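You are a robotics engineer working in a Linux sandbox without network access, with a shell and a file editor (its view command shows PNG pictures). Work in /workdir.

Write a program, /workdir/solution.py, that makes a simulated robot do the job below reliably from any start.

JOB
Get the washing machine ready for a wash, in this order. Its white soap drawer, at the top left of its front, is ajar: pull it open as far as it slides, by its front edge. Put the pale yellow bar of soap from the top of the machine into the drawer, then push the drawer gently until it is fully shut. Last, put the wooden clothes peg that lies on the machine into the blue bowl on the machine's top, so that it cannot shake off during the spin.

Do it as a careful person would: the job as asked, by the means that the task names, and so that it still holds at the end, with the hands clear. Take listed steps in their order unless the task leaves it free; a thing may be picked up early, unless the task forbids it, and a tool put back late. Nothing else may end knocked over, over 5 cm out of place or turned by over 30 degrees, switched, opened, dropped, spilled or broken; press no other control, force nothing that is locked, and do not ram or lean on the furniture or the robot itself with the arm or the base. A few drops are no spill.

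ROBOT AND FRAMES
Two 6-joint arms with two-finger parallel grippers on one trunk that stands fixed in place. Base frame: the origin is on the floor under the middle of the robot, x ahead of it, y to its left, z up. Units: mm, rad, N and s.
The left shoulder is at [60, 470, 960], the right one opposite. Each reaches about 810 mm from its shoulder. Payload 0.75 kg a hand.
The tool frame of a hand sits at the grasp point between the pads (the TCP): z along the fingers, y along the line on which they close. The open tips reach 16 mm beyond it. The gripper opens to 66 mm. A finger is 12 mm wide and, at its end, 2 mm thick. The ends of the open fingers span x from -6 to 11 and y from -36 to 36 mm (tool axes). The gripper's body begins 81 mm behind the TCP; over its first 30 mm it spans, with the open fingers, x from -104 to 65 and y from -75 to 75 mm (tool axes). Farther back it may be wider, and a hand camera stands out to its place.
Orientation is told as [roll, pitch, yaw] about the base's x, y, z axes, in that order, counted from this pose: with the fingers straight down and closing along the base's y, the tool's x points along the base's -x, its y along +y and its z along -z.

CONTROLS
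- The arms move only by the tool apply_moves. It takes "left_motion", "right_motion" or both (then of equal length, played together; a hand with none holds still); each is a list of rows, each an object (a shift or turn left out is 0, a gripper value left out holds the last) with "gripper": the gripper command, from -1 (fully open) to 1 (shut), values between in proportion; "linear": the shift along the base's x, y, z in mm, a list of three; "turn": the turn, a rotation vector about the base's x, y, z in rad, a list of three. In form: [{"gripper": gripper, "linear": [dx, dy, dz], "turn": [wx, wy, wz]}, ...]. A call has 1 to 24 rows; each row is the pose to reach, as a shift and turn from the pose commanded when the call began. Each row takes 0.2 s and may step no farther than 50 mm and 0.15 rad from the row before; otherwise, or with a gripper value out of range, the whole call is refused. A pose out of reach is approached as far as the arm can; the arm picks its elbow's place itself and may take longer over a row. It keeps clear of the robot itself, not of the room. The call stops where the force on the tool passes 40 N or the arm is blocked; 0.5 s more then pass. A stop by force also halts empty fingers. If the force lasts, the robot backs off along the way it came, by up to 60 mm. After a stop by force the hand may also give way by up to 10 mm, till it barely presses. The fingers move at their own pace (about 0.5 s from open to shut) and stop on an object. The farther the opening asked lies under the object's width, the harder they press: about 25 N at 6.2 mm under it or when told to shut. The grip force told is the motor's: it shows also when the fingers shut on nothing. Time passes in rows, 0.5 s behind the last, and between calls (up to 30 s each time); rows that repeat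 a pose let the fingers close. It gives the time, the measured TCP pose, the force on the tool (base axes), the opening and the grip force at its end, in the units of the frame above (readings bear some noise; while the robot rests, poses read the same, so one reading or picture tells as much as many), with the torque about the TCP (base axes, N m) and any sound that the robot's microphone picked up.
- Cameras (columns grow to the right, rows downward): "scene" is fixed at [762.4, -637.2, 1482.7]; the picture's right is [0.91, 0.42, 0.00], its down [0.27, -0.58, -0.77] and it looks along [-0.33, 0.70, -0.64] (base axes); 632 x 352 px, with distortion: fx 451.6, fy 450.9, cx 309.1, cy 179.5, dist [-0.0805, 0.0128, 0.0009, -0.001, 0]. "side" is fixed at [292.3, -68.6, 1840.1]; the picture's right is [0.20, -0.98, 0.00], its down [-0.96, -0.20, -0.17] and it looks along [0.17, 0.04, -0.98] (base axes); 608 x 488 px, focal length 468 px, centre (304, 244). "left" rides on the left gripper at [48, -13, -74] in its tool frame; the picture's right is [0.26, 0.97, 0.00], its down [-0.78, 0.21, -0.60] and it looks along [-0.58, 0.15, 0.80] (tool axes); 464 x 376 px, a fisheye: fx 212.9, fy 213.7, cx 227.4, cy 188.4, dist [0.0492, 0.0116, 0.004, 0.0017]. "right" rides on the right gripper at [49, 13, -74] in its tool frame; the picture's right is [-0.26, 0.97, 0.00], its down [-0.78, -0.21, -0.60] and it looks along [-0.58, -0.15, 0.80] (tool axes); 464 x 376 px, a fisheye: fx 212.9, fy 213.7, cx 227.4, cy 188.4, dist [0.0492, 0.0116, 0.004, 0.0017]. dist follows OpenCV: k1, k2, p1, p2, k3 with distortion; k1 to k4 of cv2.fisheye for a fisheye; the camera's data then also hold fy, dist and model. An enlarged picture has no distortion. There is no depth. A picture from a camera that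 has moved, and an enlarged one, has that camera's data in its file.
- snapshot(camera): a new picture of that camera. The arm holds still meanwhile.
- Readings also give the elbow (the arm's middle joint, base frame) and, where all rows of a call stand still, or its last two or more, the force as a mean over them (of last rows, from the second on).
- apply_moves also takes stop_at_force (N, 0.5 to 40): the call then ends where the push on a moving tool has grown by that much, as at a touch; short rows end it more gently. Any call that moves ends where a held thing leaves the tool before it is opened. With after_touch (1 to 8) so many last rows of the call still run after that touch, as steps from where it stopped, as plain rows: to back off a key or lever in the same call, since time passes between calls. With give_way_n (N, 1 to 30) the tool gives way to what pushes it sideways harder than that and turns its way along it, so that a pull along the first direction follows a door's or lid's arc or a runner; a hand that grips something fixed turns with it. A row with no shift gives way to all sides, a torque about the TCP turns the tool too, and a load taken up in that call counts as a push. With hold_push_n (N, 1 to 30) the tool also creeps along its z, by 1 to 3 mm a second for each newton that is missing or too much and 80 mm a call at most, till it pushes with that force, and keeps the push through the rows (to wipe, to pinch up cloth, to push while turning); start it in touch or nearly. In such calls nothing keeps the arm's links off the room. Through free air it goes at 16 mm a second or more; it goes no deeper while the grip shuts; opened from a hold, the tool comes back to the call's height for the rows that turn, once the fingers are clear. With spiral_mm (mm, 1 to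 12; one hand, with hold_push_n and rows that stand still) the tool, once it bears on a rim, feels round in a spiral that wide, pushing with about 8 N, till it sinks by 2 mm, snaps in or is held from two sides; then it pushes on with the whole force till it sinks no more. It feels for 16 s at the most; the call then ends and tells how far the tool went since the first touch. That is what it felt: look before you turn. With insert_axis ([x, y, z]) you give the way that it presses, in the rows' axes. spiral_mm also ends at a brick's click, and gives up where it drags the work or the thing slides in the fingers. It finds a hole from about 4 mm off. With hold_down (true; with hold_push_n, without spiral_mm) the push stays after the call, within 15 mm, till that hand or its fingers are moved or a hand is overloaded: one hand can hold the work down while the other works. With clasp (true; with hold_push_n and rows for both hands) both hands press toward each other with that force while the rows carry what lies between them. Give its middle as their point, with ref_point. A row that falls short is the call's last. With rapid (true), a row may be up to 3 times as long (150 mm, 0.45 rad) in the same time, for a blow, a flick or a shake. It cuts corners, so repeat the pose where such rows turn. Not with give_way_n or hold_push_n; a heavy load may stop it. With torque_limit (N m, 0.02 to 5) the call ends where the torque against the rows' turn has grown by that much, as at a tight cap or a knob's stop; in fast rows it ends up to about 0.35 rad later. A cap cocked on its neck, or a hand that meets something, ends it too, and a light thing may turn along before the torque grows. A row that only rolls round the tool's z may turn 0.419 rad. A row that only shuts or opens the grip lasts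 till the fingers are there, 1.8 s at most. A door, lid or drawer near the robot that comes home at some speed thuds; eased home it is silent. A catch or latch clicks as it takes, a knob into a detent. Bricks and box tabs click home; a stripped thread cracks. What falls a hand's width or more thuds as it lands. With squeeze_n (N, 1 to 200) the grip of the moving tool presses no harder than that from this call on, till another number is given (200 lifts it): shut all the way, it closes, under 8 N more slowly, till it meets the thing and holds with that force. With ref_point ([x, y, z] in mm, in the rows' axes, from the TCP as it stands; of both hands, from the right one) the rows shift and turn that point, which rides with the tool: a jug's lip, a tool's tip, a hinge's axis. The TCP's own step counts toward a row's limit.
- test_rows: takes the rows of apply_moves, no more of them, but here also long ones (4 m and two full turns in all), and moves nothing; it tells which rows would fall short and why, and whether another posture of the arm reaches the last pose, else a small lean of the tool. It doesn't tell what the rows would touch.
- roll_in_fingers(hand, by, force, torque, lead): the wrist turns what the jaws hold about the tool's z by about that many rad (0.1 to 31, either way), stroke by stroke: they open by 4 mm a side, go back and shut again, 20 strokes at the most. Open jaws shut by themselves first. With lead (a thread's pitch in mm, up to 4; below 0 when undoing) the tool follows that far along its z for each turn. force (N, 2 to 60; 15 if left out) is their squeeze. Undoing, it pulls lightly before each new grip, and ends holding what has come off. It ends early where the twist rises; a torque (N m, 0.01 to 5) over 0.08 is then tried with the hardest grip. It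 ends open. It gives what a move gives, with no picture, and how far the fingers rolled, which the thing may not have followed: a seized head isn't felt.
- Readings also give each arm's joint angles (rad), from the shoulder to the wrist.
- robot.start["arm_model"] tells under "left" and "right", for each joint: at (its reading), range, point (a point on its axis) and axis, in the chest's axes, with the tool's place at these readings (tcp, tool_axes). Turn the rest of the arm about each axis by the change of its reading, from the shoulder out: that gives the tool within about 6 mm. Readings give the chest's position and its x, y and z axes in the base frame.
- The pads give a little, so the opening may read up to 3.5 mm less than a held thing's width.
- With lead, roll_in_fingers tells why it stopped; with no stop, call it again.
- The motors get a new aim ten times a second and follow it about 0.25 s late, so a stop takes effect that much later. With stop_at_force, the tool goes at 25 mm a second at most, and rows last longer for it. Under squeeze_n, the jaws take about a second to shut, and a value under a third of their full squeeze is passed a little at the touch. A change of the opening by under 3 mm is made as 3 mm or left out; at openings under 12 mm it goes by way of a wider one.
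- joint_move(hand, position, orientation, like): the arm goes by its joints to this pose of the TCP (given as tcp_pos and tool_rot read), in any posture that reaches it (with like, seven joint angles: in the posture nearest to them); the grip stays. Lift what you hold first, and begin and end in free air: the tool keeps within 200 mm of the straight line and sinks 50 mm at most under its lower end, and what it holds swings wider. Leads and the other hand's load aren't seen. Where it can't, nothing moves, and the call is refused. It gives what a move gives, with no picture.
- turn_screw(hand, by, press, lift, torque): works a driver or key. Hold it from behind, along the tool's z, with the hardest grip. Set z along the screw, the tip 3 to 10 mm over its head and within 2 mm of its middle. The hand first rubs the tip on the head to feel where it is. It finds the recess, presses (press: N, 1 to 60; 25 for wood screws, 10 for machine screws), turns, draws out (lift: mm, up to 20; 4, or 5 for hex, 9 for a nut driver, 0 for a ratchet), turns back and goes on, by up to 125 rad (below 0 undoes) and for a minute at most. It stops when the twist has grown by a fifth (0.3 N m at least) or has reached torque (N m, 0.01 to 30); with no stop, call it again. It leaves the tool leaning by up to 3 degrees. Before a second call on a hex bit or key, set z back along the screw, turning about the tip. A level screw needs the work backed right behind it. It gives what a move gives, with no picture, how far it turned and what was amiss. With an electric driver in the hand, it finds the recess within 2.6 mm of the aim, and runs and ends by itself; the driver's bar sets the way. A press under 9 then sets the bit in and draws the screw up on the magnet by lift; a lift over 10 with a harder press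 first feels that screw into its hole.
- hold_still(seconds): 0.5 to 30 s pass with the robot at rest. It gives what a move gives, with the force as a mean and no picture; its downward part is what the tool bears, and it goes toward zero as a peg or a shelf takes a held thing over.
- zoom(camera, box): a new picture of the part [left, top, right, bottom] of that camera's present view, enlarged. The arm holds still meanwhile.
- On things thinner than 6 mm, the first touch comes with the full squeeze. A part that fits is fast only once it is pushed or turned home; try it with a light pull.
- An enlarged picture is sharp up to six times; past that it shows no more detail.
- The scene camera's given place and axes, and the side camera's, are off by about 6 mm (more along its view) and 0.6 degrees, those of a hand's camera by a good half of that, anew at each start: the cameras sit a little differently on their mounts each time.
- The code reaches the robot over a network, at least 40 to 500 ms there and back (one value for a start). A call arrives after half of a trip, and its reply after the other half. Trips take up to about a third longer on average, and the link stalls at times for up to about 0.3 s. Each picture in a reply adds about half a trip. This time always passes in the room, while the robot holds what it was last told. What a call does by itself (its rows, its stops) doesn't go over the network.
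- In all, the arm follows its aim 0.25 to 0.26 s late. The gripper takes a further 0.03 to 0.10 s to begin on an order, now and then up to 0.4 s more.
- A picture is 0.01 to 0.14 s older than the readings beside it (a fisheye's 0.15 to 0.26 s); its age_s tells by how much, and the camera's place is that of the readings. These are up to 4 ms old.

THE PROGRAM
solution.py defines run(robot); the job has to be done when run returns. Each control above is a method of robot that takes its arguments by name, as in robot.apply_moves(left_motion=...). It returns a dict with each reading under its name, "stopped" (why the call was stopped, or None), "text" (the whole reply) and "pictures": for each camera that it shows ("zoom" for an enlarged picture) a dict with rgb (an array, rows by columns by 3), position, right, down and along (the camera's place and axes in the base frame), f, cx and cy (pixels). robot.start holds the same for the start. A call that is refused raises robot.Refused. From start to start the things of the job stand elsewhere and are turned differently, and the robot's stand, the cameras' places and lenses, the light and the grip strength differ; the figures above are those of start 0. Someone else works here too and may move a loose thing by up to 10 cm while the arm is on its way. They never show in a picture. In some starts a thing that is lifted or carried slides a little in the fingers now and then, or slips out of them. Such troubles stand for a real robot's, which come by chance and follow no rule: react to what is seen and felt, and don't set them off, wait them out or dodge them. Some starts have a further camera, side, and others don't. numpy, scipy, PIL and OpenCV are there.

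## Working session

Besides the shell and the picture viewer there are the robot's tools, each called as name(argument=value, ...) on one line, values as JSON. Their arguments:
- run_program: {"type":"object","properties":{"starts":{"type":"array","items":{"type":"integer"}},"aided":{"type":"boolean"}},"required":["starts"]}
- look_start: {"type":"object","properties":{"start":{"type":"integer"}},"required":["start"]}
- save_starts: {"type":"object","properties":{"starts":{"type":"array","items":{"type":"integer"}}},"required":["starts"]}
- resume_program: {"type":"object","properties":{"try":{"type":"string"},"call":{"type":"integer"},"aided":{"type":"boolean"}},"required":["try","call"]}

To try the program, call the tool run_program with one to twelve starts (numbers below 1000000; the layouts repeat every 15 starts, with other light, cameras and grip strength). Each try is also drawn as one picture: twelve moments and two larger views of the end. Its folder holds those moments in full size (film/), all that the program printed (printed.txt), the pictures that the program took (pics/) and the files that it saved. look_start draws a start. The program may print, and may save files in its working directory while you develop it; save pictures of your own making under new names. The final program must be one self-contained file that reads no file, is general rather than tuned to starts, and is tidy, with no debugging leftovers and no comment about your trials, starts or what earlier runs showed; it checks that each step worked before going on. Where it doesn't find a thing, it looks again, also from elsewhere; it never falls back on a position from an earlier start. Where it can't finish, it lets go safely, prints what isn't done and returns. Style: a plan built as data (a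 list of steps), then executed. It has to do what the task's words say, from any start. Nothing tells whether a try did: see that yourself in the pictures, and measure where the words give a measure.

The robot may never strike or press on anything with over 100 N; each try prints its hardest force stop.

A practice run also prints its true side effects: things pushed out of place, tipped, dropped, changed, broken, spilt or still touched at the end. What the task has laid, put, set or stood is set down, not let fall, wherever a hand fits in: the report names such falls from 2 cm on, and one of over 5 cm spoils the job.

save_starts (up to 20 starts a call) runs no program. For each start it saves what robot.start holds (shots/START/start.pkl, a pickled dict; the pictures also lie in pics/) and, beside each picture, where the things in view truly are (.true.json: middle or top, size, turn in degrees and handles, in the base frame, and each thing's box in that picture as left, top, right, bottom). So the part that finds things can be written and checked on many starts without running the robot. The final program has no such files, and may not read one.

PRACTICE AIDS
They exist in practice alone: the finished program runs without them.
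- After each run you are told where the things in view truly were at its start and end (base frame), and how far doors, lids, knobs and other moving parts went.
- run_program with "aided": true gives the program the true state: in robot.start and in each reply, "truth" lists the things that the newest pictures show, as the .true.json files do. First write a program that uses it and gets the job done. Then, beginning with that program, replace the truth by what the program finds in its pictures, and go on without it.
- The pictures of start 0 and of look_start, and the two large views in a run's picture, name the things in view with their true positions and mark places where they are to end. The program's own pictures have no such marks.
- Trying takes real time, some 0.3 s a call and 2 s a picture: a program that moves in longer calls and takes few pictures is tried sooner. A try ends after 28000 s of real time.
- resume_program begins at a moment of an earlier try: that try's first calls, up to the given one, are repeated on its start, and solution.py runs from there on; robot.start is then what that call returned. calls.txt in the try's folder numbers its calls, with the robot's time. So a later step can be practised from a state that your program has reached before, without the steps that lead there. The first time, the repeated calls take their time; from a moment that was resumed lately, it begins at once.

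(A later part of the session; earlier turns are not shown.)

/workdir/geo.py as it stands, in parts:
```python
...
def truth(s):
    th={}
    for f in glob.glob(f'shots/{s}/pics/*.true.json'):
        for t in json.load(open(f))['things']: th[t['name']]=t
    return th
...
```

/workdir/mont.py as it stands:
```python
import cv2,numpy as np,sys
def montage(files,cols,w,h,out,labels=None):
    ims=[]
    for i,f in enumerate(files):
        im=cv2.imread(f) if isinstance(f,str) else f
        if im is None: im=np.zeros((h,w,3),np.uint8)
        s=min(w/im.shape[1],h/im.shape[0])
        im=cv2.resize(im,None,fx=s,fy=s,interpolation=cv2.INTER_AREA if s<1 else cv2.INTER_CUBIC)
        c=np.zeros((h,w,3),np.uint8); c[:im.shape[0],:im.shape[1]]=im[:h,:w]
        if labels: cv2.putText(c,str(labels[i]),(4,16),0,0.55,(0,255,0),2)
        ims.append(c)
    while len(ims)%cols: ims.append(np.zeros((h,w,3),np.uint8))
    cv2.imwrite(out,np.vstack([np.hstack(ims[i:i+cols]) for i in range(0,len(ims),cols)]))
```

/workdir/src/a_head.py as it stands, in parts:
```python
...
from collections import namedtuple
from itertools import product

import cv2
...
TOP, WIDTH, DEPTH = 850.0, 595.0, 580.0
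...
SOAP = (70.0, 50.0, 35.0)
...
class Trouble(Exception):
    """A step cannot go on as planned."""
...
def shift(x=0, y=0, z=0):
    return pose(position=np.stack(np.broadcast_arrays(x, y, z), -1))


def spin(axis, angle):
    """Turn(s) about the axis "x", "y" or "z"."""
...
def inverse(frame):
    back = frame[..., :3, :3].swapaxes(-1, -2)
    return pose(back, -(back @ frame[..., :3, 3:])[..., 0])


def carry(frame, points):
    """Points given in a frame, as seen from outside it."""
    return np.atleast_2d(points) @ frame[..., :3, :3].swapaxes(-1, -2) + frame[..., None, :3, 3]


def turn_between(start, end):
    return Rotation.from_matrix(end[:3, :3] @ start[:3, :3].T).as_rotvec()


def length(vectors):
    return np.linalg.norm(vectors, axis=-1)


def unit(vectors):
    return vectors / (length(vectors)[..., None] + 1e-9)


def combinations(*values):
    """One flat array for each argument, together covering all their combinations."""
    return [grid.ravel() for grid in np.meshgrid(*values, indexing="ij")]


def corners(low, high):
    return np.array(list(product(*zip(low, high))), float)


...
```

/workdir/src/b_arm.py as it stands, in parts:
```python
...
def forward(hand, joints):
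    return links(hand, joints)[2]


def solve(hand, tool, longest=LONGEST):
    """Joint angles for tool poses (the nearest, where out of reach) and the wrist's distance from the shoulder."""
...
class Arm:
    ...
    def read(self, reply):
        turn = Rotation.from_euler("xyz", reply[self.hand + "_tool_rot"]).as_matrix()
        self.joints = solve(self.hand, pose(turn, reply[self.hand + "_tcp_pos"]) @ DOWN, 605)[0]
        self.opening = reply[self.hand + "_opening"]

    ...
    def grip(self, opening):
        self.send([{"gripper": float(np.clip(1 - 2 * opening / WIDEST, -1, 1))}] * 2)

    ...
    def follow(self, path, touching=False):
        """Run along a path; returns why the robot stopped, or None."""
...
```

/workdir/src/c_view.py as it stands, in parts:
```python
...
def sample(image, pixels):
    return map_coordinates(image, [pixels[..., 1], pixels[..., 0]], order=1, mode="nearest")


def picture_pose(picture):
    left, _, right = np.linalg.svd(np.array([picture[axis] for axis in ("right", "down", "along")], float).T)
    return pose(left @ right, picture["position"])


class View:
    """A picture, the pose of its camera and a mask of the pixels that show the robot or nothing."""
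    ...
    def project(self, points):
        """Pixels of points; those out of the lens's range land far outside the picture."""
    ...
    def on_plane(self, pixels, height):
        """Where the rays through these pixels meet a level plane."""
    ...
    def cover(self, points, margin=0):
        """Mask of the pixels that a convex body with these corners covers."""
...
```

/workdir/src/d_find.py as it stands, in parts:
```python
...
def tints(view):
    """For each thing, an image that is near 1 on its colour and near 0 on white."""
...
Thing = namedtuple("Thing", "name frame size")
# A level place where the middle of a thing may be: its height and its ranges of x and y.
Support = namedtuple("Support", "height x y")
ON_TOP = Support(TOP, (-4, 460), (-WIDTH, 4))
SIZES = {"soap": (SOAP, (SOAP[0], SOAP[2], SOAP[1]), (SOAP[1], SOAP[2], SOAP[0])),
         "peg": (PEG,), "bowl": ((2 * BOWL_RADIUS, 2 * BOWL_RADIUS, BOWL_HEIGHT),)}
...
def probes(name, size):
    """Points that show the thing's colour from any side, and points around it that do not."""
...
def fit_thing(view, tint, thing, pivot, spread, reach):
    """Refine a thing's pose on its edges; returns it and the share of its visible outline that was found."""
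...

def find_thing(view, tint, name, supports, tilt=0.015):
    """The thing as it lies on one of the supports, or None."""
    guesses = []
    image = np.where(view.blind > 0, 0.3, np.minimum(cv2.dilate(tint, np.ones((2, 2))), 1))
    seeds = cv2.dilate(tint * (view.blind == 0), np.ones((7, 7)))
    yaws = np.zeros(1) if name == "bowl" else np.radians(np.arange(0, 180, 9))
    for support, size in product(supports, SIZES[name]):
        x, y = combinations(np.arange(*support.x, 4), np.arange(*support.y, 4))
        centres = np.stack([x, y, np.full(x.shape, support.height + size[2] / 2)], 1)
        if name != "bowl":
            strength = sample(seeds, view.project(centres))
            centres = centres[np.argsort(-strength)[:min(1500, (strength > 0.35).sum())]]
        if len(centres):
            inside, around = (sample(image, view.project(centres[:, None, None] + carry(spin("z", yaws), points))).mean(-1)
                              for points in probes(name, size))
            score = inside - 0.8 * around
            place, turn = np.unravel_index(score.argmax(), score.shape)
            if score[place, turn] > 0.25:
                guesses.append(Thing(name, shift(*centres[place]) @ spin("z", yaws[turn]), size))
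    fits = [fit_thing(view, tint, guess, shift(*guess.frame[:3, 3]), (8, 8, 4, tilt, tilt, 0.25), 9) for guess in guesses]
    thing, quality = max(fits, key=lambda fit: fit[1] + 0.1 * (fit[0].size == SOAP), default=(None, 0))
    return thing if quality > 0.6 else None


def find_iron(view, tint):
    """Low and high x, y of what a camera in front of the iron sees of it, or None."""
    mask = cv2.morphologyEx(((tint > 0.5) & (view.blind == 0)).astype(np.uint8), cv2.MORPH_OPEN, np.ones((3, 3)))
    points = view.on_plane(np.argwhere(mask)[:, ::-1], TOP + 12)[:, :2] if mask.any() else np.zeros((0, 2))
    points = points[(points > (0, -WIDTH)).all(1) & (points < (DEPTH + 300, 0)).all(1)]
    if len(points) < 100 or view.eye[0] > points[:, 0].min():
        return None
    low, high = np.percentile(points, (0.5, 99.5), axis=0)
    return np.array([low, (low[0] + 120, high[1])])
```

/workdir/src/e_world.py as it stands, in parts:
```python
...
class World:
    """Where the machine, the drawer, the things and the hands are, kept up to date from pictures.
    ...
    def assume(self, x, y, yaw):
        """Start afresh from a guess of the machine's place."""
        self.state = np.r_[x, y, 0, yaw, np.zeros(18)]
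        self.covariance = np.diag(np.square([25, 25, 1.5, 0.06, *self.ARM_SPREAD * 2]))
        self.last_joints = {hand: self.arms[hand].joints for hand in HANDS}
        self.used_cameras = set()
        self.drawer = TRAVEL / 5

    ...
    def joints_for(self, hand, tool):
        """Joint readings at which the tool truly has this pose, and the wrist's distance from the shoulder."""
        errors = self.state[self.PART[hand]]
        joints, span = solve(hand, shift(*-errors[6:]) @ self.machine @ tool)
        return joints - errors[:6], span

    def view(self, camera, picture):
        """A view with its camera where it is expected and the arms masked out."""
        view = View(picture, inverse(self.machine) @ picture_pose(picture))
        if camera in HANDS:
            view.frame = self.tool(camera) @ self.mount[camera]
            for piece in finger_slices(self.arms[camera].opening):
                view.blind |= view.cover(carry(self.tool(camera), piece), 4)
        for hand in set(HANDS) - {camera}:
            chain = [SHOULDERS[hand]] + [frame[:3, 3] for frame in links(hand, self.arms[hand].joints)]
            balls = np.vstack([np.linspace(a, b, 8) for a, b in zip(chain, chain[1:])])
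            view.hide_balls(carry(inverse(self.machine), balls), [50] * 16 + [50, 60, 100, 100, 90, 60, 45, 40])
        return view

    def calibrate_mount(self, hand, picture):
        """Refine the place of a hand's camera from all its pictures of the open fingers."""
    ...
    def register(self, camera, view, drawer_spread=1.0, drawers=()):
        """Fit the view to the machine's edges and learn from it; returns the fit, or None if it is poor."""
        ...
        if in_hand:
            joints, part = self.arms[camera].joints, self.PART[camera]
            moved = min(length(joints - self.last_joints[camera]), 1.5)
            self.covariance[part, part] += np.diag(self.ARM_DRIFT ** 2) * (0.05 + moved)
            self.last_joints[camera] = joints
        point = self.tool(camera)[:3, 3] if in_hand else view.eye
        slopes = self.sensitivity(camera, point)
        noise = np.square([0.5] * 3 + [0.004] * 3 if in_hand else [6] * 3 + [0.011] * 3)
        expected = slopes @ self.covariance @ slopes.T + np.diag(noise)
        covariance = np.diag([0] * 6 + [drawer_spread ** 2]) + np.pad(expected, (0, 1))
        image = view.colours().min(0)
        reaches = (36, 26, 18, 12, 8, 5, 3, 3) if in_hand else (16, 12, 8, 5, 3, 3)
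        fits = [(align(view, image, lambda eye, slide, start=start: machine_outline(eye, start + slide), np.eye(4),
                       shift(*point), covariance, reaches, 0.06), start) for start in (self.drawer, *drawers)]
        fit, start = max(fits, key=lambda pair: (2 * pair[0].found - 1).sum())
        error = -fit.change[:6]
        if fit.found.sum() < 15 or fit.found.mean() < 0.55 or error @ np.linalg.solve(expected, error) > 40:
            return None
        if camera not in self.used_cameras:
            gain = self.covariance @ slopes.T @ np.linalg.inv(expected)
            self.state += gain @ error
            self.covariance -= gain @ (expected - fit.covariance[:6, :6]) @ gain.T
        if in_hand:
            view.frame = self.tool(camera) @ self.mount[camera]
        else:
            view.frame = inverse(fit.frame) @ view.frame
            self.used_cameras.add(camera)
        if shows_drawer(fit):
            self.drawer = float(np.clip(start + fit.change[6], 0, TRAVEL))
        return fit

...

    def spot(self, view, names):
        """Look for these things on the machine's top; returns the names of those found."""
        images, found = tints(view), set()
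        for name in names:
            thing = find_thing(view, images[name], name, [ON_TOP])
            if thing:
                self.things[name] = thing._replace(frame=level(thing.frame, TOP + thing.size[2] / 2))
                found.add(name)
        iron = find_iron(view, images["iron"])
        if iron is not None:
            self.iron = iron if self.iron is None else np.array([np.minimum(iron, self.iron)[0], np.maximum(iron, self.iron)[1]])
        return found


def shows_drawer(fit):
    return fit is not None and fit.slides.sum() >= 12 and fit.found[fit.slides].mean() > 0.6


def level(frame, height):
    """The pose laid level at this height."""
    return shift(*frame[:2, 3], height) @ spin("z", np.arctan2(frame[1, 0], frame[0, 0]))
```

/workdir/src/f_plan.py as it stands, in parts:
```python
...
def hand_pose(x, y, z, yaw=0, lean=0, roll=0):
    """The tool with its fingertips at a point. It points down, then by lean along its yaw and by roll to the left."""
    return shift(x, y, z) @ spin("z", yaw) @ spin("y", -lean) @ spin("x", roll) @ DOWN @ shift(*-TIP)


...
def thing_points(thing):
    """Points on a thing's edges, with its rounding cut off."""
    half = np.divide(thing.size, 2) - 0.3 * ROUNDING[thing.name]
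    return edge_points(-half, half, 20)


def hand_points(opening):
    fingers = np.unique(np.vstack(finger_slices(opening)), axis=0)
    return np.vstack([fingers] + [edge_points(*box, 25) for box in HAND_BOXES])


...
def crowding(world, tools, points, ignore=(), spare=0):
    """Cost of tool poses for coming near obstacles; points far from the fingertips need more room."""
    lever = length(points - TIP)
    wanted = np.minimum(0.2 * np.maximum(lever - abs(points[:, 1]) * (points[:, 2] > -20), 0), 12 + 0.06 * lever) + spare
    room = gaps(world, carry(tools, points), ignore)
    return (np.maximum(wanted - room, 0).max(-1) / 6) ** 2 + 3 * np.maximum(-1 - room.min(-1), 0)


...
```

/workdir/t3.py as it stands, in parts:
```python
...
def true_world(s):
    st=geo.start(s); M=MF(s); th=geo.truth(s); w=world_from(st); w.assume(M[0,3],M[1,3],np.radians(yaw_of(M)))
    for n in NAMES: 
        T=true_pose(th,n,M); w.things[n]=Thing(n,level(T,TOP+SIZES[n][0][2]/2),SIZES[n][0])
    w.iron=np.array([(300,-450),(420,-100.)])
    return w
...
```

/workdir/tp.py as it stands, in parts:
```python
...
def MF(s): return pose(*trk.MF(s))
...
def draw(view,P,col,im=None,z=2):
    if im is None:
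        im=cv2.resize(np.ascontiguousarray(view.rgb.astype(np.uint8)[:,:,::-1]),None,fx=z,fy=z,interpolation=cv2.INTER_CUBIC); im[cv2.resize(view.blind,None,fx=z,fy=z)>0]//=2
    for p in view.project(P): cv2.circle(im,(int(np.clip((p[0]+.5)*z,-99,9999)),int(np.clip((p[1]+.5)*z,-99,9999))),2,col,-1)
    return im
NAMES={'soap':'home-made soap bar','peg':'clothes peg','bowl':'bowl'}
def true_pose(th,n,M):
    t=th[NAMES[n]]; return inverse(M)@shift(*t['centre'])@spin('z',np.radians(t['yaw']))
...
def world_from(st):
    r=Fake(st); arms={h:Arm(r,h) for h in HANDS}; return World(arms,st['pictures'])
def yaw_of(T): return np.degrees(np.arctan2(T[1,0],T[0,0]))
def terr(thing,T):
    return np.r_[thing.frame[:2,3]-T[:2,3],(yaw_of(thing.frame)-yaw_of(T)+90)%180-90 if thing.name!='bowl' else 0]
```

```bash
cd /workdir && python3 - <<'E'
import re
p='src/e_world.py'; s=open(p).read()
s=s.replace("""        self.used_cameras = set()
""","""        self.fixed_cameras = {}
""")
s=s.replace("""        view = View(picture, inverse(self.machine) @ picture_pose(picture))
""","""        view = View(picture, self.fixed_cameras.get(camera, inverse(self.machine) @ picture_pose(picture)))
""")
s=s.replace("""        expected = slopes @ self.covariance @ slopes.T + np.diag(noise)
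""","""        expected = slopes @ self.covariance @ slopes.T + np.diag(noise)
        if camera in self.fixed_cameras:
            expected = np.diag(np.square([1] * 3 + [0.001] * 3))
""")
s=s.replace("""        if camera not in self.used_cameras:
""","""        if camera not in self.fixed_cameras:
""")
s=s.replace("""            view.frame = inverse(fit.frame) @ view.frame
            self.used_cameras.add(camera)
""","""            view.frame = self.fixed_cameras.setdefault(camera, inverse(fit.frame) @ view.frame)
""")
open(p,'w').write(s)
E
cat > src/g_move.py <<'E'
# ---------------------------------------------------------------- moving and looking

FREE, CARRY, NEAR, CREEP = 28, 16, 8, 3  # mm a row


def perch(hand, x=300, y=350, z=1150):
    """A base-frame pose out of the way, from where the hand's camera overlooks the space ahead."""
    side = 1 if hand == "left" else -1
    return hand_pose(x, side * y, z, -side * np.arctan2(y + 20, 700 - x), 0.6)


class Worker:
    """Moves the hands through the world and takes pictures of it."""

    def __init__(self, robot):
        self.robot = robot
        self.arms = {hand: Arm(robot, hand) for hand in HANDS}
        self.world = World(self.arms, robot.start["pictures"])
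        self.cameras = list(robot.start["pictures"])
        self.hand = None  # the one at work; the other stays parked
        self.held = None  # the thing in it, with its frame given in the tool frame

    @property
    def tool(self):
        return self.world.tool(self.hand)

    def path(self, hand, start, target, speed):
        """Joint path on which the tool goes straight and turns as the joints would, easing in and out."""
        ends = np.array([start, self.world.joints_for(hand, target)[0]])
        places = forward(hand, ends)[:, :3, 3]
        rows = max(length(places[1] - places[0]), 250 * abs(ends[1] - ends[0]).max()) / speed
        pace = np.ones(int(rows) + 2)
        pace[[0, -1]] = 0.5
        share = (np.cumsum(pace) / pace.sum())[:, None]
        tools = forward(hand, ends[0] + share * (ends[1] - ends[0]))
        tools[:, :3, 3] = places[0] + share * (places[1] - places[0])
        return solve(hand, tools)[0]

    def route(self, stops, speed):
        path = [self.arms[self.hand].aim]
        for stop in stops:
            path += list(self.path(self.hand, path[-1], stop, speed))
        return np.array(path[1:])

    def holds(self, thing):
        return -6 < self.arms[self.hand].opening - thing.size[1] < 8

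    def run(self, path, touching=False):
        """Follow a path; joint friction alone can stop a stretched arm, so it goes on after a first stop."""
        arm = self.arms[self.hand]
        for _ in range(2):
            stopped = arm.follow(path, touching)
            if self.held and not self.holds(self.held):
                name, self.held = self.held.name, None
                raise Trouble(f"the {name} slipped out of the fingers")
            if not stopped or touching:
                return stopped
            nearest = length(forward(self.hand, path)[:, :3, 3] - forward(self.hand, arm.joints)[:3, 3]).argmin()
            path = path[min(nearest + 1, len(path) - 1):]
        raise Trouble(f"the {self.hand} arm was stopped: {stopped}")

    def glide(self, target, speed, touching=False):
        return self.run(self.route([target], speed), touching)

    def miss(self, target):
        """From the tool to the target, or to as near to it as the arm reaches."""
        return self.world.tool(self.hand, self.world.joints_for(self.hand, target)[0])[:3, 3] - self.tool[:3, 3]

    def settle(self, target, speed=NEAR):
        """Go to a pose in free air and correct what the soft joints leave."""
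        for _ in range(3):
            self.glide(target, speed)
            if length(self.miss(target)) < 1.8:
                return
            if length(self.miss(target)) > 12:
                raise Trouble(f"the {self.hand} hand did not get where it should")

    def descend(self, target, press=0):
        """Go in to a pose in short stages, making sure that nothing is in the way, and press down there."""
        start = self.world.tool(self.hand, self.arms[self.hand].aim)
        way = target[:3, 3] - start[:3, 3]
        for left in np.linspace(1, 0, int(length(way) / 24) + 2)[1:]:
            stage = shift(*-left * way) @ target
            last = left == 0 and press > 0
            stopped = self.glide(shift(z=-press * last) @ stage, NEAR * (0.6 if last else 1), touching=last)
            if stopped or self.miss(stage) @ unit(way) > (12 if last else 7):
                raise Trouble(f"the {self.hand} hand met something on its way in")

    def rise(self, height):
        self.glide(shift(z=height) @ self.tool, NEAR * 1.5)

    def travel(self, target, via=()):
        """Go to a pose by the lowest way that keeps clear of everything."""
        points, ignore = hand_points(self.arms[self.hand].opening), ()
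        if self.held:
            points, ignore = np.vstack([points, carry(self.held.frame, thing_points(self.held))]), (self.held.name,)
        start, best = self.tool, (np.inf, None)
        for height in (0, 900, 925, 950, 980, 1020, 1060, 1110):
            stops = [shift(z=max(height - stop[2, 3], 0)) @ stop for stop in (start, *via, target)]
            path = self.route(stops[start[2, 3] >= height:] + [target] * (target[2, 3] < height), CARRY if self.held else FREE)
            costs = crowding(self.world, self.world.tool(self.hand, path), points, ignore, spare=12)
            cost = max(costs.max() - max(costs[0], costs[-1]), 0) + 0.05 * costs.sum() + 0.0002 * height
            if cost < best[0] - 0.1:
                best = cost, path
        self.run(best[1])

    def use(self, hand):
        """Park the hand at work, unless it is this one, and work with this one."""
        if self.hand not in (None, hand):
            self.travel(inverse(self.world.machine) @ perch(self.hand))
        self.hand = hand

    def set_fingers(self, opening):
        if abs(self.arms[self.hand].opening - opening) > 1:
            self.arms[self.hand].grip(opening)

    def picture(self, camera):
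        picture = self.robot.snapshot(camera=camera)["pictures"][camera]
        if camera in HANDS:
            self.world.calibrate_mount(camera, picture)
        return picture

    def look(self, camera, drawer_spread=1.0, drawers=()):
        """A new view, fitted to the machine, and that fit; a held thing is measured in it and masked."""
        view = self.world.view(camera, self.picture(camera))
        if self.held and camera == self.hand:
            self.measure_held(view)
        return view, self.world.register(camera, view, drawer_spread, drawers)

    def measure_held(self, view):
        """Find how the held thing sits between the fingertips, about which it may swing."""
        tool, tint = self.tool, tints(view)[self.held.name]
        fits = [fit_thing(view, tint, self.held._replace(frame=tool @ shift(*TIP) @ spin("y", swing) @ shift(*-TIP) @ self.held.frame),
                          tool @ shift(*TIP), (5, 1.5, 5, 0.1, 0.15, 0.08), 10) for swing in (0, -0.25, 0.25)]
        thing, quality = max(fits, key=lambda fit: fit[1])
        if quality > 0.6:
            self.held = thing._replace(frame=inverse(tool) @ thing.frame)
        view.blind |= view.cover(carry(tool @ self.held.frame, thing_points(self.held)), 8)


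E
cat > dev_survey.py <<'E'
def run(robot):
    import pickle
    w=Worker(robot); out={'start':dict(robot.start),'sets':[]}
    last={}
    orig=robot.apply_moves
    def am(**k):
        r=orig(**k); last.update({a:b for a,b in r.items() if a!='pictures'}); return r
    class R: 
        apply_moves=staticmethod(am); snapshot=robot.snapshot
    for a in w.arms.values(): a.robot=R
    for place in ((300,350,1150),):
        for h in HANDS:
            w.hand=h; T=perch(h,*place); w.glide(T,FREE); print(h,w.miss(T).round(1),np.degrees(turn_between(w.tool,T)).round(1))
        out['sets'].append((dict(last),{c:robot.snapshot(camera=c)['pictures'][c] for c in w.cameras}))
    pickle.dump(out,open('survey.pkl','wb'))
E
cat src/[a-y]_*.py dev_survey.py > solution.py; python3 -c "import solution"
```

```text
(no output)
```

run_program(starts=[0,6,2,19], aided=true)

```text
start 0: the program ran to its end; ended at 10 s after 6 calls; force stops 0; side effects: none; picture: runs/011_start0/film.png
truly, at the start (base frame, mm): washing machine soap drawer middle [557.0, 56.0, 770.0], slid to 40.0 (shut 0.0, open 200.0); home-made soap bar middle [643.0, 101.0, 867.0], turned -54.0 degrees; clothes peg middle [569.0, -83.0, 855.0], turned 77.0 degrees; bowl middle [694.0, -84.0, 877.0], turned -35.0 degrees; washing machine program dial middle [506.0, -125.0, 776.0], turned to -0.0 degrees (shut 0.0, open 315.0)
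truly, at the end (base frame, mm): washing machine soap drawer middle [557.0, 56.0, 770.0], slid to 40.0 (shut 0.0, open 200.0); home-made soap bar middle [643.0, 101.0, 867.0], turned -54.0 degrees; clothes peg middle [569.0, -83.0, 855.0], turned 77.0 degrees; bowl middle [694.0, -84.0, 877.0], turned -35.0 degrees
truly, parts that move: washing machine soap drawer slides from 0 (shut) to 200 (open) mm: 40 at the start, 40 to 40 on the way, 40 at the end; washing machine program dial turns from 0 (shut) to 315 (open) degrees: -0 at the start, -0 to -0 on the way, -0 at the end
left [ 1.1 -0.3  4.2] [-0.8  0.2 -0.4]
right [-0.5  1.3  4.4] [0.6 0.3 0.5]

start 6: the program ran to its end; ended at 9 s after 6 calls; force stops 0; side effects: none; picture: runs/011_start6/film.png
truly, at the start (base frame, mm): washing machine soap drawer middle [507.0, 106.0, 770.0], slid to 40.0 (shut 0.0, open 200.0); home-made soap bar middle [501.0, 123.0, 867.0], turned -146.0 degrees; clothes peg middle [538.0, 38.0, 855.0], turned 19.0 degrees; bowl middle [591.0, -140.0, 877.0], turned 125.0 degrees; washing machine program dial middle [456.0, -75.0, 776.0], turned to -0.0 degrees (shut 0.0, open 315.0); washing machine power button middle [464.0, -230.0, 760.0], slid to -0.0 (shut 0.0, open 2.0)
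truly, at the end (base frame, mm): washing machine soap drawer middle [507.0, 106.0, 770.0], slid to 40.0 (shut 0.0, open 200.0); home-made soap bar middle [501.0, 123.0, 867.0], turned -146.0 degrees; clothes peg middle [538.0, 38.0, 855.0], turned 19.0 degrees; bowl middle [591.0, -140.0, 877.0], turned 125.0 degrees; clay cup middle [581.0, -540.0, 915.0], turned 43.0 degrees; washing machine start button middle [464.0, -335.0, 760.0], slid to -0.0 (shut 0.0, open 2.0)
truly, parts that move: washing machine soap drawer slides from 0 (shut) to 200 (open) mm: 40 at the start, 40 to 40 on the way, 40 at the end; washing machine program dial turns from 0 (shut) to 315 (open) degrees: -0 at the start, -0 to -0 on the way, -0 at the end; washing machine power button slides from 0 (shut) to 2 (open) mm: -0 at the start, -0 to -0 on the way, -0 at the end; washing machine start button slides from 0 (shut) to 2 (open) mm: -0 at the start, -0 to -0 on the way, -0 at the end
left [ 1.5 -0.7  4. ] [-0.8  0.4 -0.8]
right [ 1.2 -1.6  4.1] [0.6 0.5 0.6]

start 2: the program ran to its end; ended at 9 s after 6 calls; force stops 0; side effects: none; picture: runs/011_start2/film.png
truly, at the start (base frame, mm): washing machine soap drawer middle [507.0, 106.0, 770.0], slid to 40.0 (shut 0.0, open 200.0); home-made soap bar middle [597.0, 79.0, 867.0], turned 131.0 degrees; clothes peg middle [597.0, -86.0, 855.0], turned 28.0 degrees; bowl middle [578.0, -241.0, 877.0], turned -16.0 degrees; washing machine program dial middle [456.0, -75.0, 776.0], turned to -0.0 degrees (shut 0.0, open 315.0)
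truly, at the end (base frame, mm): washing machine soap drawer middle [507.0, 106.0, 770.0], slid to 40.0 (shut 0.0, open 200.0); home-made soap bar middle [597.0, 79.0, 867.0], turned 131.0 degrees; clothes peg middle [597.0, -86.0, 855.0], turned 28.0 degrees; bowl middle [578.0, -241.0, 877.0], turned -16.0 degrees; clay cup middle [581.0, -540.0, 915.0], turned 43.0 degrees; washing machine start button middle [464.0, -335.0, 760.0], slid to -0.0 (shut 0.0, open 2.0)
truly, parts that move: washing machine soap drawer slides from 0 (shut) to 200 (open) mm: 40 at the start, 40 to 40 on the way, 40 at the end; washing machine program dial turns from 0 (shut) to 315 (open) degrees: -0 at the start, -0 to -0 on the way, -0 at the end; washing machine start button slides from 0 (shut) to 2 (open) mm: -0 at the start, -0 to -0 on the way, -0 at the end
left [-2.2  0.4  1.8] [ 0.2 -0.3  0. ]
right [ 0.5 -0.2  4.2] [0.9 0.5 0.6]

start 19: the program ran to its end; ended at 9 s after 6 calls; force stops 0; side effects: none; picture: runs/011_start19/film.png
truly, at the start (base frame, mm): washing machine soap drawer middle [507.0, 156.0, 770.0], slid to 40.0 (shut 0.0, open 200.0); home-made soap bar middle [645.0, 119.0, 867.0], turned -41.0 degrees; clothes peg middle [521.0, 85.0, 855.0], turned 140.0 degrees; bowl middle [587.0, -114.0, 877.0], turned -146.0 degrees; washing machine program dial middle [456.0, -25.0, 776.0], turned to -0.0 degrees (shut 0.0, open 315.0); washing machine power button middle [464.0, -180.0, 760.0], slid to -0.0 (shut 0.0, open 2.0); washing machine start button middle [464.0, -285.0, 760.0], slid to -0.0 (shut 0.0, open 2.0)
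truly, at the end (base frame, mm): washing machine soap drawer middle [507.0, 156.0, 770.0], slid to 40.0 (shut 0.0, open 200.0); home-made soap bar middle [645.0, 119.0, 867.0], turned -41.0 degrees; clothes peg middle [521.0, 85.0, 855.0], turned 140.0 degrees; bowl middle [587.0, -114.0, 877.0], turned -146.0 degrees; clay cup middle [581.0, -489.0, 915.0], turned 43.0 degrees; washing machine start button middle [464.0, -285.0, 760.0], slid to -0.0 (shut 0.0, open 2.0)
truly, parts that move: washing machine soap drawer slides from 0 (shut) to 200 (open) mm: 40 at the start, 40 to 40 on the way, 40 at the end; washing machine program dial turns from 0 (shut) to 315 (open) degrees: -0 at the start, -0 to -0 on the way, -0 at the end; washing machine power button slides from 0 (shut) to 2 (open) mm: -0 at the start, -0 to -0 on the way, -0 at the end; washing machine start button slides from 0 (shut) to 2 (open) mm: -0 at the start, -0 to -0 on the way, -0 at the end
left [-0.1  0.1  3.3] [-0.6  0.  -0.4]
right [ 0.8 -0.3  4.5] [0.8 0.6 0.5]
```

```bash
cd /workdir && cat > t4.py <<'E'
exec(open('tp.py').read())
ims=[]
for f in sorted(glob.glob('runs/011_start*/survey.pkl')):
    d=pickle.load(open(f,'rb')); st,P=d['sets'][0]
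    for c in ('scene','left','right'): ims.append(np.ascontiguousarray(P[c]['rgb'][:,:,::-1]))
montage(ims,3,440,340,'view/a.png')
E
python3 t4.py
```

```text
(no output)
```

View /workdir/view/a.png

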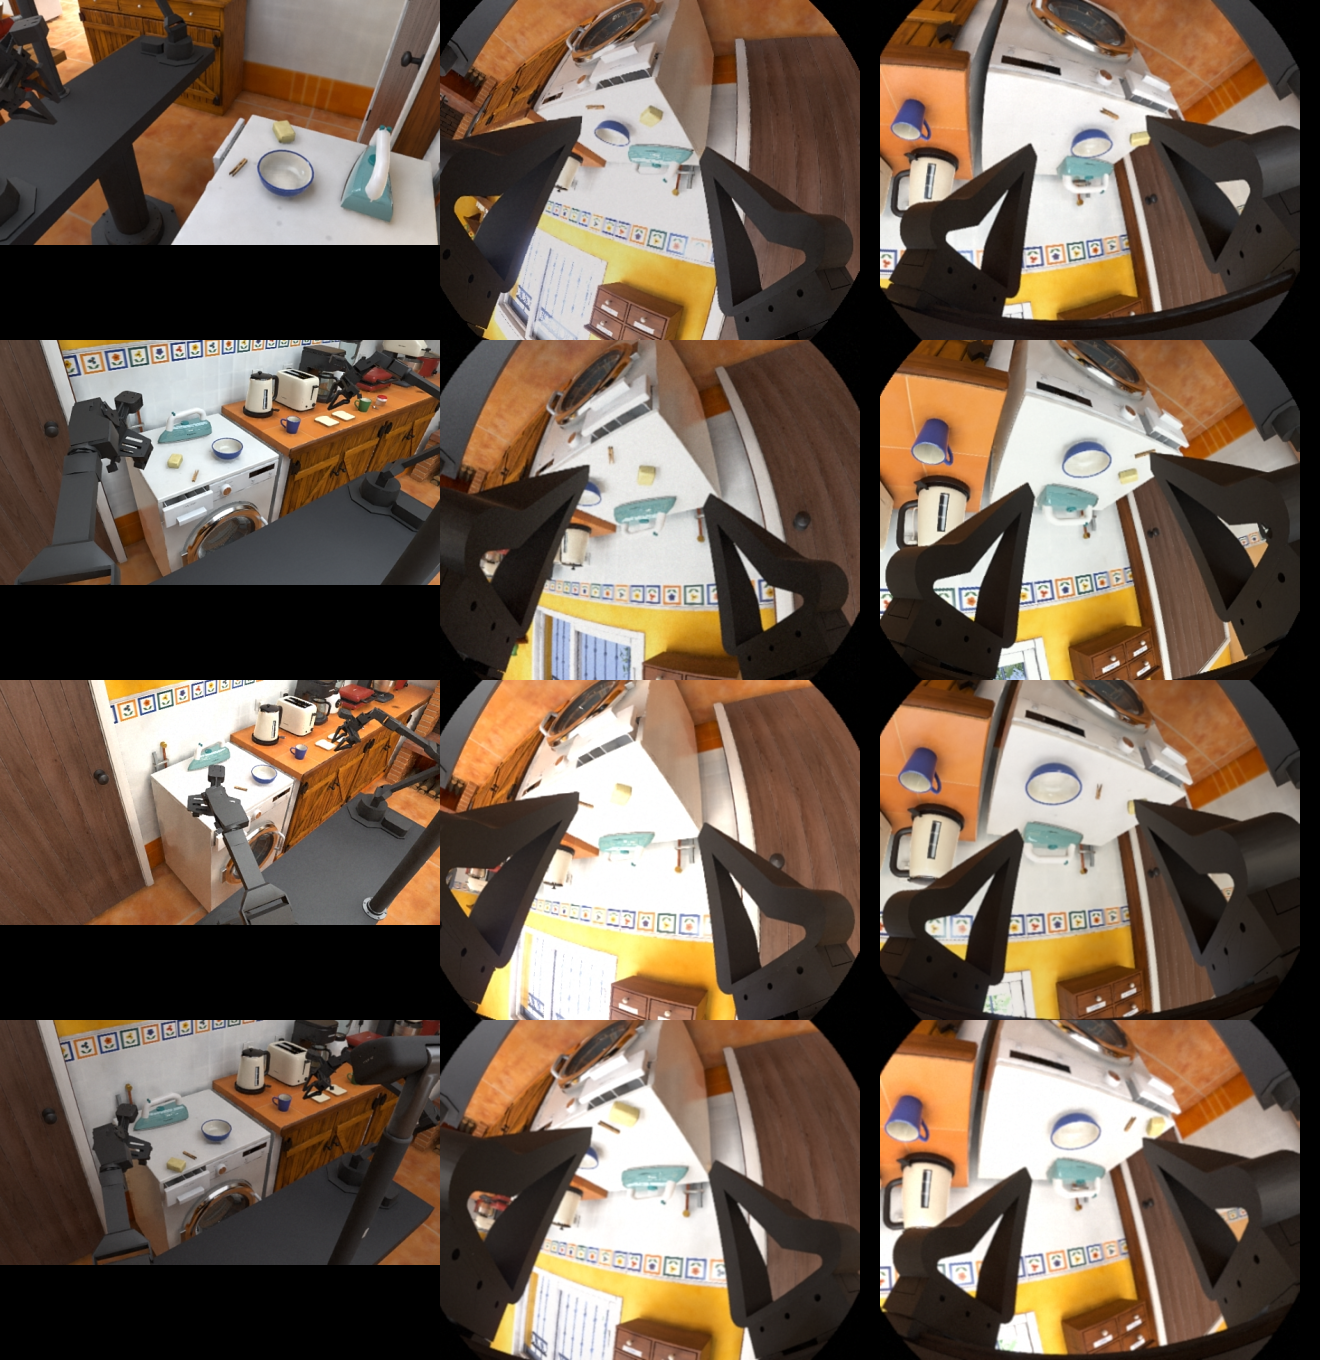

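```bash
cd /workdir && cat > t5.py <<'E'
exec(open('tp.py').read())
ims=[];lab=[]
for s in range(int(sys.argv[1]),int(sys.argv[2])):
    st=geo.start(s); M=MF(s); th=geo.truth(s); w=world_from(st); P=st['pictures']
    w.assume(M[0,3],M[1,3],np.radians(yaw_of(M)))
    o=f'{s}'
    for c in P:
        v=w.view(c,P[c]); f=w.register(c,v)
        if not f: o+=f' {c}:nofit'; continue
        T=tints(v)
        for n in NAMES:
            t=find_thing(v,T[n],n,[ON_TOP])
            if t and length(terr(t,true_pose(th,n,M))[:2])>30:
                o+=f' {c}:{n}@{t.frame[:2,3].round()}'; u=v.project(t.frame[:3,3][None])[0].astype(int)
                im=draw(v,t.frame[:3,3][None],(0,0,255),z=1); im=np.pad(im,((40,40),(40,40),(0,0))); ims.append(im[u[1]:u[1]+80,u[0]:u[0]+80]); lab.append(f'{s}{c[:2]}{n}')
        i=find_iron(v,T['iron'])
        if i is not None and i[0,0]<250: o+=f' {c}:iron{i.round().ravel()}'
    print(o,flush=True)
montage(ims,8,160,160,f'view/a{sys.argv[1]}.png',lab)
E
(OMP_NUM_THREADS=1 python3 t5.py 0 20 > o1.txt 2>&1 & OMP_NUM_THREADS=1 python3 t5.py 20 40 > o2.txt 2>&1; wait); cat o1.txt o2.txt; python3 -c "
import cv2,numpy as np; cv2.imwrite('view/a.png',np.vstack([cv2.imread('view/a0.png'),cv2.imread('view/a20.png')]))"
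```

```text
0 right:iron[ 138. -274.  258.  -10.] left:peg@[-5.  5.] left:iron[ 165. -312.  285.  -15.]
1
2 left:nofit
3 right:iron[ 130. -495.  250. -181.]
4
5
6 scene:nofit
7 scene:peg@[  -6. -216.] right:nofit left:peg@[-9.  6.] side:peg@[  -6. -397.]
8 right:iron[ 224. -468.  344. -194.]
9 scene:peg@[  -6. -216.] side:peg@[  -6. -409.]
10 right:iron[  93. -503.  213. -183.]
11 right:nofit
12 scene:iron[  79. -367.  199.  -96.] right:iron[  75. -382.  195. -319.]
13 right:iron[ 233. -472.  353. -192.] left:peg@[29.  7.]
14 scene:iron[ 111. -334.  231.  -41.] left:iron[ 133. -378.  253.  -46.]
15 right:iron[ 145. -273.  265.  -13.]
16
17
18 side:peg@[  -6. -587.]
19 scene:iron[  79. -464.  199. -302.] right:iron[  86. -419.  206. -134.]
20 side:peg@[  -6. -404.]
21 left:peg@[-9.  7.]
22 left:peg@[-3.  4.]
23 right:iron[ 220. -469.  340. -178.] left:peg@[-3.  5.]
24 right:iron[ 106. -546.  226. -238.]
25 right:iron[  74. -506.  194. -201.] side:peg@[  -6. -429.]
26 right:nofit
27 scene:iron[  97. -387.  217.  -62.]
28 right:iron[ 228. -493.  348. -182.]
29 right:peg@[ 452. -383.]
30
31 scene:iron[  91. -322.  211.  -34.]
32 right:iron[  63. -490.  183. -204.]
33 left:peg@[1. 6.] side:peg@[  -7. -391.]
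34 right:iron[  91. -416.  211. -134.]
35 left:peg@[-1.  6.] side:peg@[  -6. -401.]
36 scene:nofit side:peg@[  -9. -413.]
37 right:iron[ 127. -467.  247. -184.]
38 right:iron[ 217. -472.  337. -171.] side:peg@[  -6. -368.]
39
```

View /workdir/view/a.png

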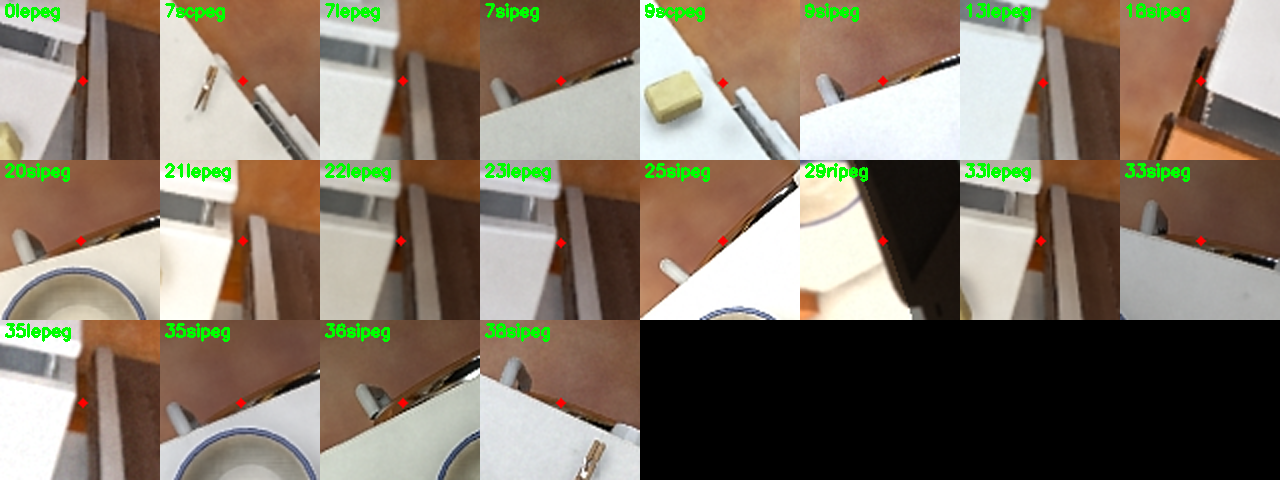

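```bash
cd /workdir && python3 - <<'E'
p='src/d_find.py'; s=open(p).read()
s=s.replace('''# A level place where the middle of a thing may be: its height and its ranges of x and y.
Support = namedtuple("Support", "height x y")
ON_TOP = Support(TOP, (-4, 460), (-WIDTH, 4))
''','''# A level place where a thing may lie: its height and its ranges of x and y.
Support = namedtuple("Support", "height x y")
ON_TOP = Support(TOP, (0, 460), (-WIDTH, 0))
''')
a=s.index('def find_thing'); 
s=s[:a]+'''def find_thing(view, tint, name, supports, tilt=0.015):
    """The thing as it lies on one of the supports, or None."""
    if name == "peg":
        # The floor and the furniture have its colour, too.
        view = copy(view)
        view.blind = view.blind | ~np.any([view.cover(corners(*zip(x, y, (z, z + 6)))) for z, x, y in supports], 0)
    guesses = []
    image = np.where(view.blind > 0, 0.3, np.minimum(cv2.dilate(tint, np.ones((2, 2))), 1))
    seeds = cv2.dilate(tint * (view.blind == 0), np.ones((7, 7)))
    yaws = np.zeros(1) if name == "bowl" else np.radians(np.arange(0, 180, 9))
    for support, size in product(supports, SIZES[name]):
        x, y = combinations(*(np.arange(low + 4, high - 3, 4) for low, high in (support.x, support.y)))
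        centres = np.stack([x, y, np.full(x.shape, support.height + size[2] / 2)], 1)
        if name != "bowl":
            strength = sample(seeds, view.project(centres))
            centres = centres[np.argsort(-strength)[:min(1500, (strength > 0.35).sum())]]
        if len(centres):
            inside, around = (sample(image, view.project(centres[:, None, None] + carry(spin("z", yaws), points))).mean(-1)
                              for points in probes(name, size))
            score = inside - 0.8 * around
            place, turn = np.unravel_index(score.argmax(), score.shape)
            if score[place, turn] > 0.25:
                guesses.append(Thing(name, shift(*centres[place]) @ spin("z", yaws[turn]), size))
    fits = [fit_thing(view, tint, guess, shift(*guess.frame[:3, 3]), (8, 8, 4, tilt, tilt, 0.25), 9) for guess in guesses]
    thing, quality = max(fits, key=lambda fit: fit[1] + 0.1 * (fit[0].size == SOAP), default=(None, 0))
    return thing if quality > 0.6 else None


def find_iron(view):
    """Low and high x, y of what a camera in front of the iron sees of it, or None."""
    images = tints(view)
    mask = (images["iron"] > 0.5) & (images["bowl"] < 0.5 * images["iron"]) & (view.blind == 0)
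    mask = mask & view.cover(corners((0, -WIDTH, TOP), (DEPTH, 0, TOP + 60)))
    mask = cv2.morphologyEx(mask, cv2.MORPH_OPEN, np.ones((3, 3)))
    _, labels, stats, _ = cv2.connectedComponentsWithStats(mask)
    large = 1 + np.flatnonzero(stats[1:, cv2.CC_STAT_AREA] > max(60, 0.2 * mask.sum()))
    if not len(large):
        return None
    points = view.on_plane(np.argwhere(np.isin(labels, large))[:, ::-1], TOP + 12)[:, :2]
    front = np.percentile(points[:, 0], 0.5)
    left, right = np.percentile(points[points[:, 0] < front + 110, 1], (99.5, 0.5))
    return np.array([(front, right), (front + 120, left)]) if view.eye[0] < front - 100 else None


'''
open(p,'w').write(s)
p='src/a_head.py'; s=open(p).read()
s=s.replace("from itertools import product\n","from copy import copy\nfrom itertools import product\n")
open(p,'w').write(s)
p='src/e_world.py'; s=open(p).read()
a=s.index('    def spot('); b=s.index('def shows_drawer')
s=s[:a]+'''    def spot(self, views, name, supports=(ON_TOP,), tilt=0.015):
        """Look for a thing and note the sighting that most views agree on, of those the sharpest."""
        sightings = [(find_thing(view, tints(view)[name], name, supports, tilt), view) for view in views]
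        sightings = [(thing, view.focal[0] / length(thing.frame[:3, 3] - view.eye)) for thing, view in sightings if thing]
        if not sightings:
            return False
        places = np.array([thing.frame[:3, 3] for thing, _ in sightings])
        votes = (length(places[:, None] - places) < 30).sum(1)
        thing = sightings[np.argmax(10 * votes + [sharpness for _, sharpness in sightings])][0]
        self.things[name] = thing._replace(frame=level(thing.frame)) if tilt < 0.1 else thing
        return True

    def spot_iron(self, views):
        extents = np.array([extent for extent in map(find_iron, views) if extent is not None])
        if len(extents):
            self.iron = np.array([extents[:, 0].min(0), extents[:, 1].max(0)])


'''+s[b:]
a=s.index('def level(')
s=s[:a]+'''def level(frame):
    return shift(*frame[:3, 3]) @ spin("z", np.arctan2(frame[1, 0], frame[0, 0]))


'''
open(p,'w').write(s)
E
sed -i "s/i=find_iron(v,T\['iron'\])/i=find_iron(v)/; s/if i is not None and i\[0,0\]<250/if i is not None and c!='side'/; s/^montage(ims/if ims: montage(ims/" t5.py
sed -i "s/level(T,TOP+SIZES\[n\]\[0\]\[2\]\/2)/shift(z=TOP+SIZES[n][0][2]\/2-T[2,3])@T/" t3.py
(OMP_NUM_THREADS=1 python3 t5.py 0 15 > o1.txt 2>&1 & OMP_NUM_THREADS=1 python3 t5.py 15 30 > o2.txt 2>&1; wait); cat o1.txt o2.txt | sed 's/:iron//g; s/\.//g; s/  */ /g'
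```

```text
0 scene:peg@[260 1] right[ 324 -274 444 -39] left[ 326 -304 446 -15]
1 scene[ 335 -302 455 -82] left[ 334 -334 454 -59]
2 scene[ 388 -481 508 -202] right[ 368 -474 488 -204] left:nofit
3 right[ 288 -467 408 -180] left[ 311 -293 431 -200]
4 right[ 349 -415 469 -141] left[ 328 -245 448 -147]
5 right[ 284 -474 404 -190] left[ 298 -312 418 -196]
6 scene:nofit right[ 330 -311 450 -56] left[ 328 -285 448 -60]
7 right:nofit left[ 375 -337 495 -188]
8 right[ 387 -467 507 -191]
9 right[ 341 -528 461 -241] left[ 380 -311 500 -253]
10 right[ 268 -473 388 -183] left:peg@[ 120 -243] left[ 296 -354 416 -207]
11 right:nofit left[ 364 -361 484 -267]
12 scene[ 322 -358 442 -95] left[ 315 -440 435 -109]
13 scene[ 399 -497 519 -197] right[ 406 -464 526 -190] left[ 423 -282 543 -195]
14 scene[ 321 -310 441 -48] left[ 334 -373 454 -45]
15 right[ 354 -256 474 -37] left[ 340 -210 460 -19]
16 scene[ 323 -301 443 -45] right:peg@[ 386 -387] left[ 365 -308 485 -64]
17 right[ 356 -473 476 -207] left[ 374 -334 494 -184]
18 right[ 267 -476 387 -194] left[ 304 -323 424 -205]
19 scene[ 322 -459 442 -300] right[ 346 -417 466 -136] left:peg@[ 323 -180] left[ 353 -221 473 -147]
20 right[ 293 -474 413 -175] left[ 309 -311 429 -200]
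21 right[ 325 -317 445 -54] left[ 324 -285 444 -64]
22 scene[ 388 -507 508 -195] right[ 394 -458 514 -177] left[ 370 -344 490 -189]
23 scene[ 389 -526 509 -196] right[ 395 -463 515 -175] left[ 386 -353 506 -188]
24 right[ 344 -535 464 -238] left[ 380 -322 500 -253]
25 scene:peg@[347 2] right[ 246 -476 366 -200] left[ 270 -339 390 -198]
26 scene[ 330 -574 450 -264] right:nofit left[ 355 -350 475 -269]
27 scene[ 327 -353 447 -89] left:peg@[351 -10] left[ 309 -445 429 -120]
28 scene[ 399 -494 519 -197] right[ 410 -461 530 -181] left[ 433 -285 553 -195]
29 scene[ 325 -309 445 -54] left[ 332 -390 452 -47]
```

```bash
cd /workdir && python3 - <<'E'
p='src/d_find.py'; s=open(p).read()
s=s.replace('''def find_thing(view, tint, name, supports, tilt=0.015):
    """The thing as it lies on one of the supports, or None."""
    if name == "peg":
        # The floor and the furniture have its colour, too.
        view = copy(view)
        view.blind = view.blind | ~np.any([view.cover(corners(*zip(x, y, (z, z + 6)))) for z, x, y in supports], 0)
    guesses = []
    image = np.where(view.blind > 0, 0.3, np.minimum(cv2.dilate(tint, np.ones((2, 2))), 1))
''','''def find_thing(view, name, supports, tilt):
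    """The thing as it lies on one of the supports, or None."""
    images, guesses = tints(view), []
    tint = others = images[name]
    if name == "peg":
        # Floor, furniture and shaded sides of things are brown, too: it has to lie on white.
        ground = np.max([view.cover(corners(*zip(x, y, (z, z + 4)))) for z, x, y in supports], 0)
        view, others = copy(view), np.max(list(images.values()), 0)
        view.blind = view.blind | (cv2.erode(ground, np.ones((3, 3))) == 0)
    own, others = (np.where(view.blind > 0, 0.25, np.minimum(cv2.dilate(image, np.ones((2, 2))), 1)) for image in (tint, others))
''')
s=s.replace('''                              for points in probes(name, size))''','''                              for image, points in zip((own, others), probes(name, size)))''')
open(p,'w').write(s)
p='src/e_world.py'; s=open(p).read()
s=s.replace("find_thing(view, tints(view)[name], name, supports, tilt)","find_thing(view, name, supports, tilt)")
open(p,'w').write(s)
E
cat > t5.py <<'E'
exec(open('tp.py').read())
for s in range(int(sys.argv[1]),int(sys.argv[2])):
    st=geo.start(s); M=MF(s); th=geo.truth(s); w=world_from(st); P=st['pictures']
    w.assume(M[0,3],M[1,3],np.radians(yaw_of(M)))
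    o=f'{s}'; r={n:'' for n in NAMES}
    for c in sorted(P):
        v=w.view(c,P[c]); f=w.register(c,v)
        for n in NAMES:
            t=f and find_thing(v,n,[ON_TOP],.015)
            r[n]+=' x' if not f else ' -' if not t else f' {length(terr(t,true_pose(th,n,M))[:2]):.0f}'
    print(o,'|'.join(r.values()),flush=True)
E
(OMP_NUM_THREADS=1 python3 t5.py 0 20 > o1.txt 2>&1 & OMP_NUM_THREADS=1 python3 t5.py 20 40 > o2.txt 2>&1; wait); paste o1.txt o2.txt | column -t -s$'\t'
```

```text
bash: column: command not found
```

```bash
cd /workdir && paste o1.txt o2.txt | expand -t 46
```

```text
0  6 - 4 4| - 2 3 4| 11 6 6 4                 20  9 14 2 2| - 13 2 1| - 10 3 3
1  3 - 3 3| 4 275 3 3| - 5 2 3                21  3 - 1 3| - 8 2 13| - 9 3 2
2  x - 8 3| x 11 6 4| x 19 4 4                22  2 - 5 2| - 7 4 1| - 10 2 2
3  5 - 7 2| - 8 5 4| - 15 2 3                 23  4 5 1 3| - 8 2 1| - 13 1 3
4  3 x 1 4| - x 1 3| - x 2 3                  24  - 3 5 3| - 4 7 3| - 5 4 3
5  9 15 4 3| - 14 5 1| - 11 4 3               25  - 2 2 3| - 4 2 2| - 3 4 4
6  2 - x 2| - 7 x 3| - 7 x 2                  26  - x 3 3| - x 5 3| - x 5 3
7  5 - 2 2| - 10 2 1| - 8 3 2                 27  17 - 5 5| 402 6 6 4| - 2 6 4
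8  - 7 2 2| - 6 1 1| - 7 2 3                  28  - 4 4 2| - 3 5 3| - 7 4 4
9  - 5 4 2| - 7 5 3| - 9 4 3                  29  3 - 6 3| - 352 13 1| - - 9 4
10  - 2 5 3| - 0 8 2| - 5 4 3                 30  5 - 3 2| - 11 3 2| - 18 4 3
11  9 x 3 3| - x 6 2| - x 4 3                 31  2 - 8 4| 5 - - 3| 1 1 2 3
12  1 x 5 4| - x 8 4| - x 5 4                 32  3 - 2 4| - 15 4 5| - 12 4 3
13  - 4 3 3| - 2 4 3| - 4 3 4                 33  1 - 3 3| 178 4 4 4| - 10 2 3
14  15 - 8 3| 12 - 14 1| 12 10 4 4            34  - x 5 2| - x 5 0| - x 4 3
15  5 - 1 3| - 3 4 3| - 7 3 3                 35  6 10 3 3| - 6 2 1| - 9 3 3
16  9 - 6 3| 7 298 7 3| - 4 6 2               36  4 - x 3| - 11 x 3| - 13 x 3
17  3 - 3 3| - 11 2 3| - 7 3 3                37  2 - 1 3| - 9 2 2| - 7 2 3
18  5 - 2 2| - 8 4 3| - 4 4 2                 38  6 10 3 4| - 9 5 1| - 16 1 3
19  - x - 3| 268 x 27 1| - x 24 3             39  - - 3 2| - 3 3 2| - 3 3 2
```

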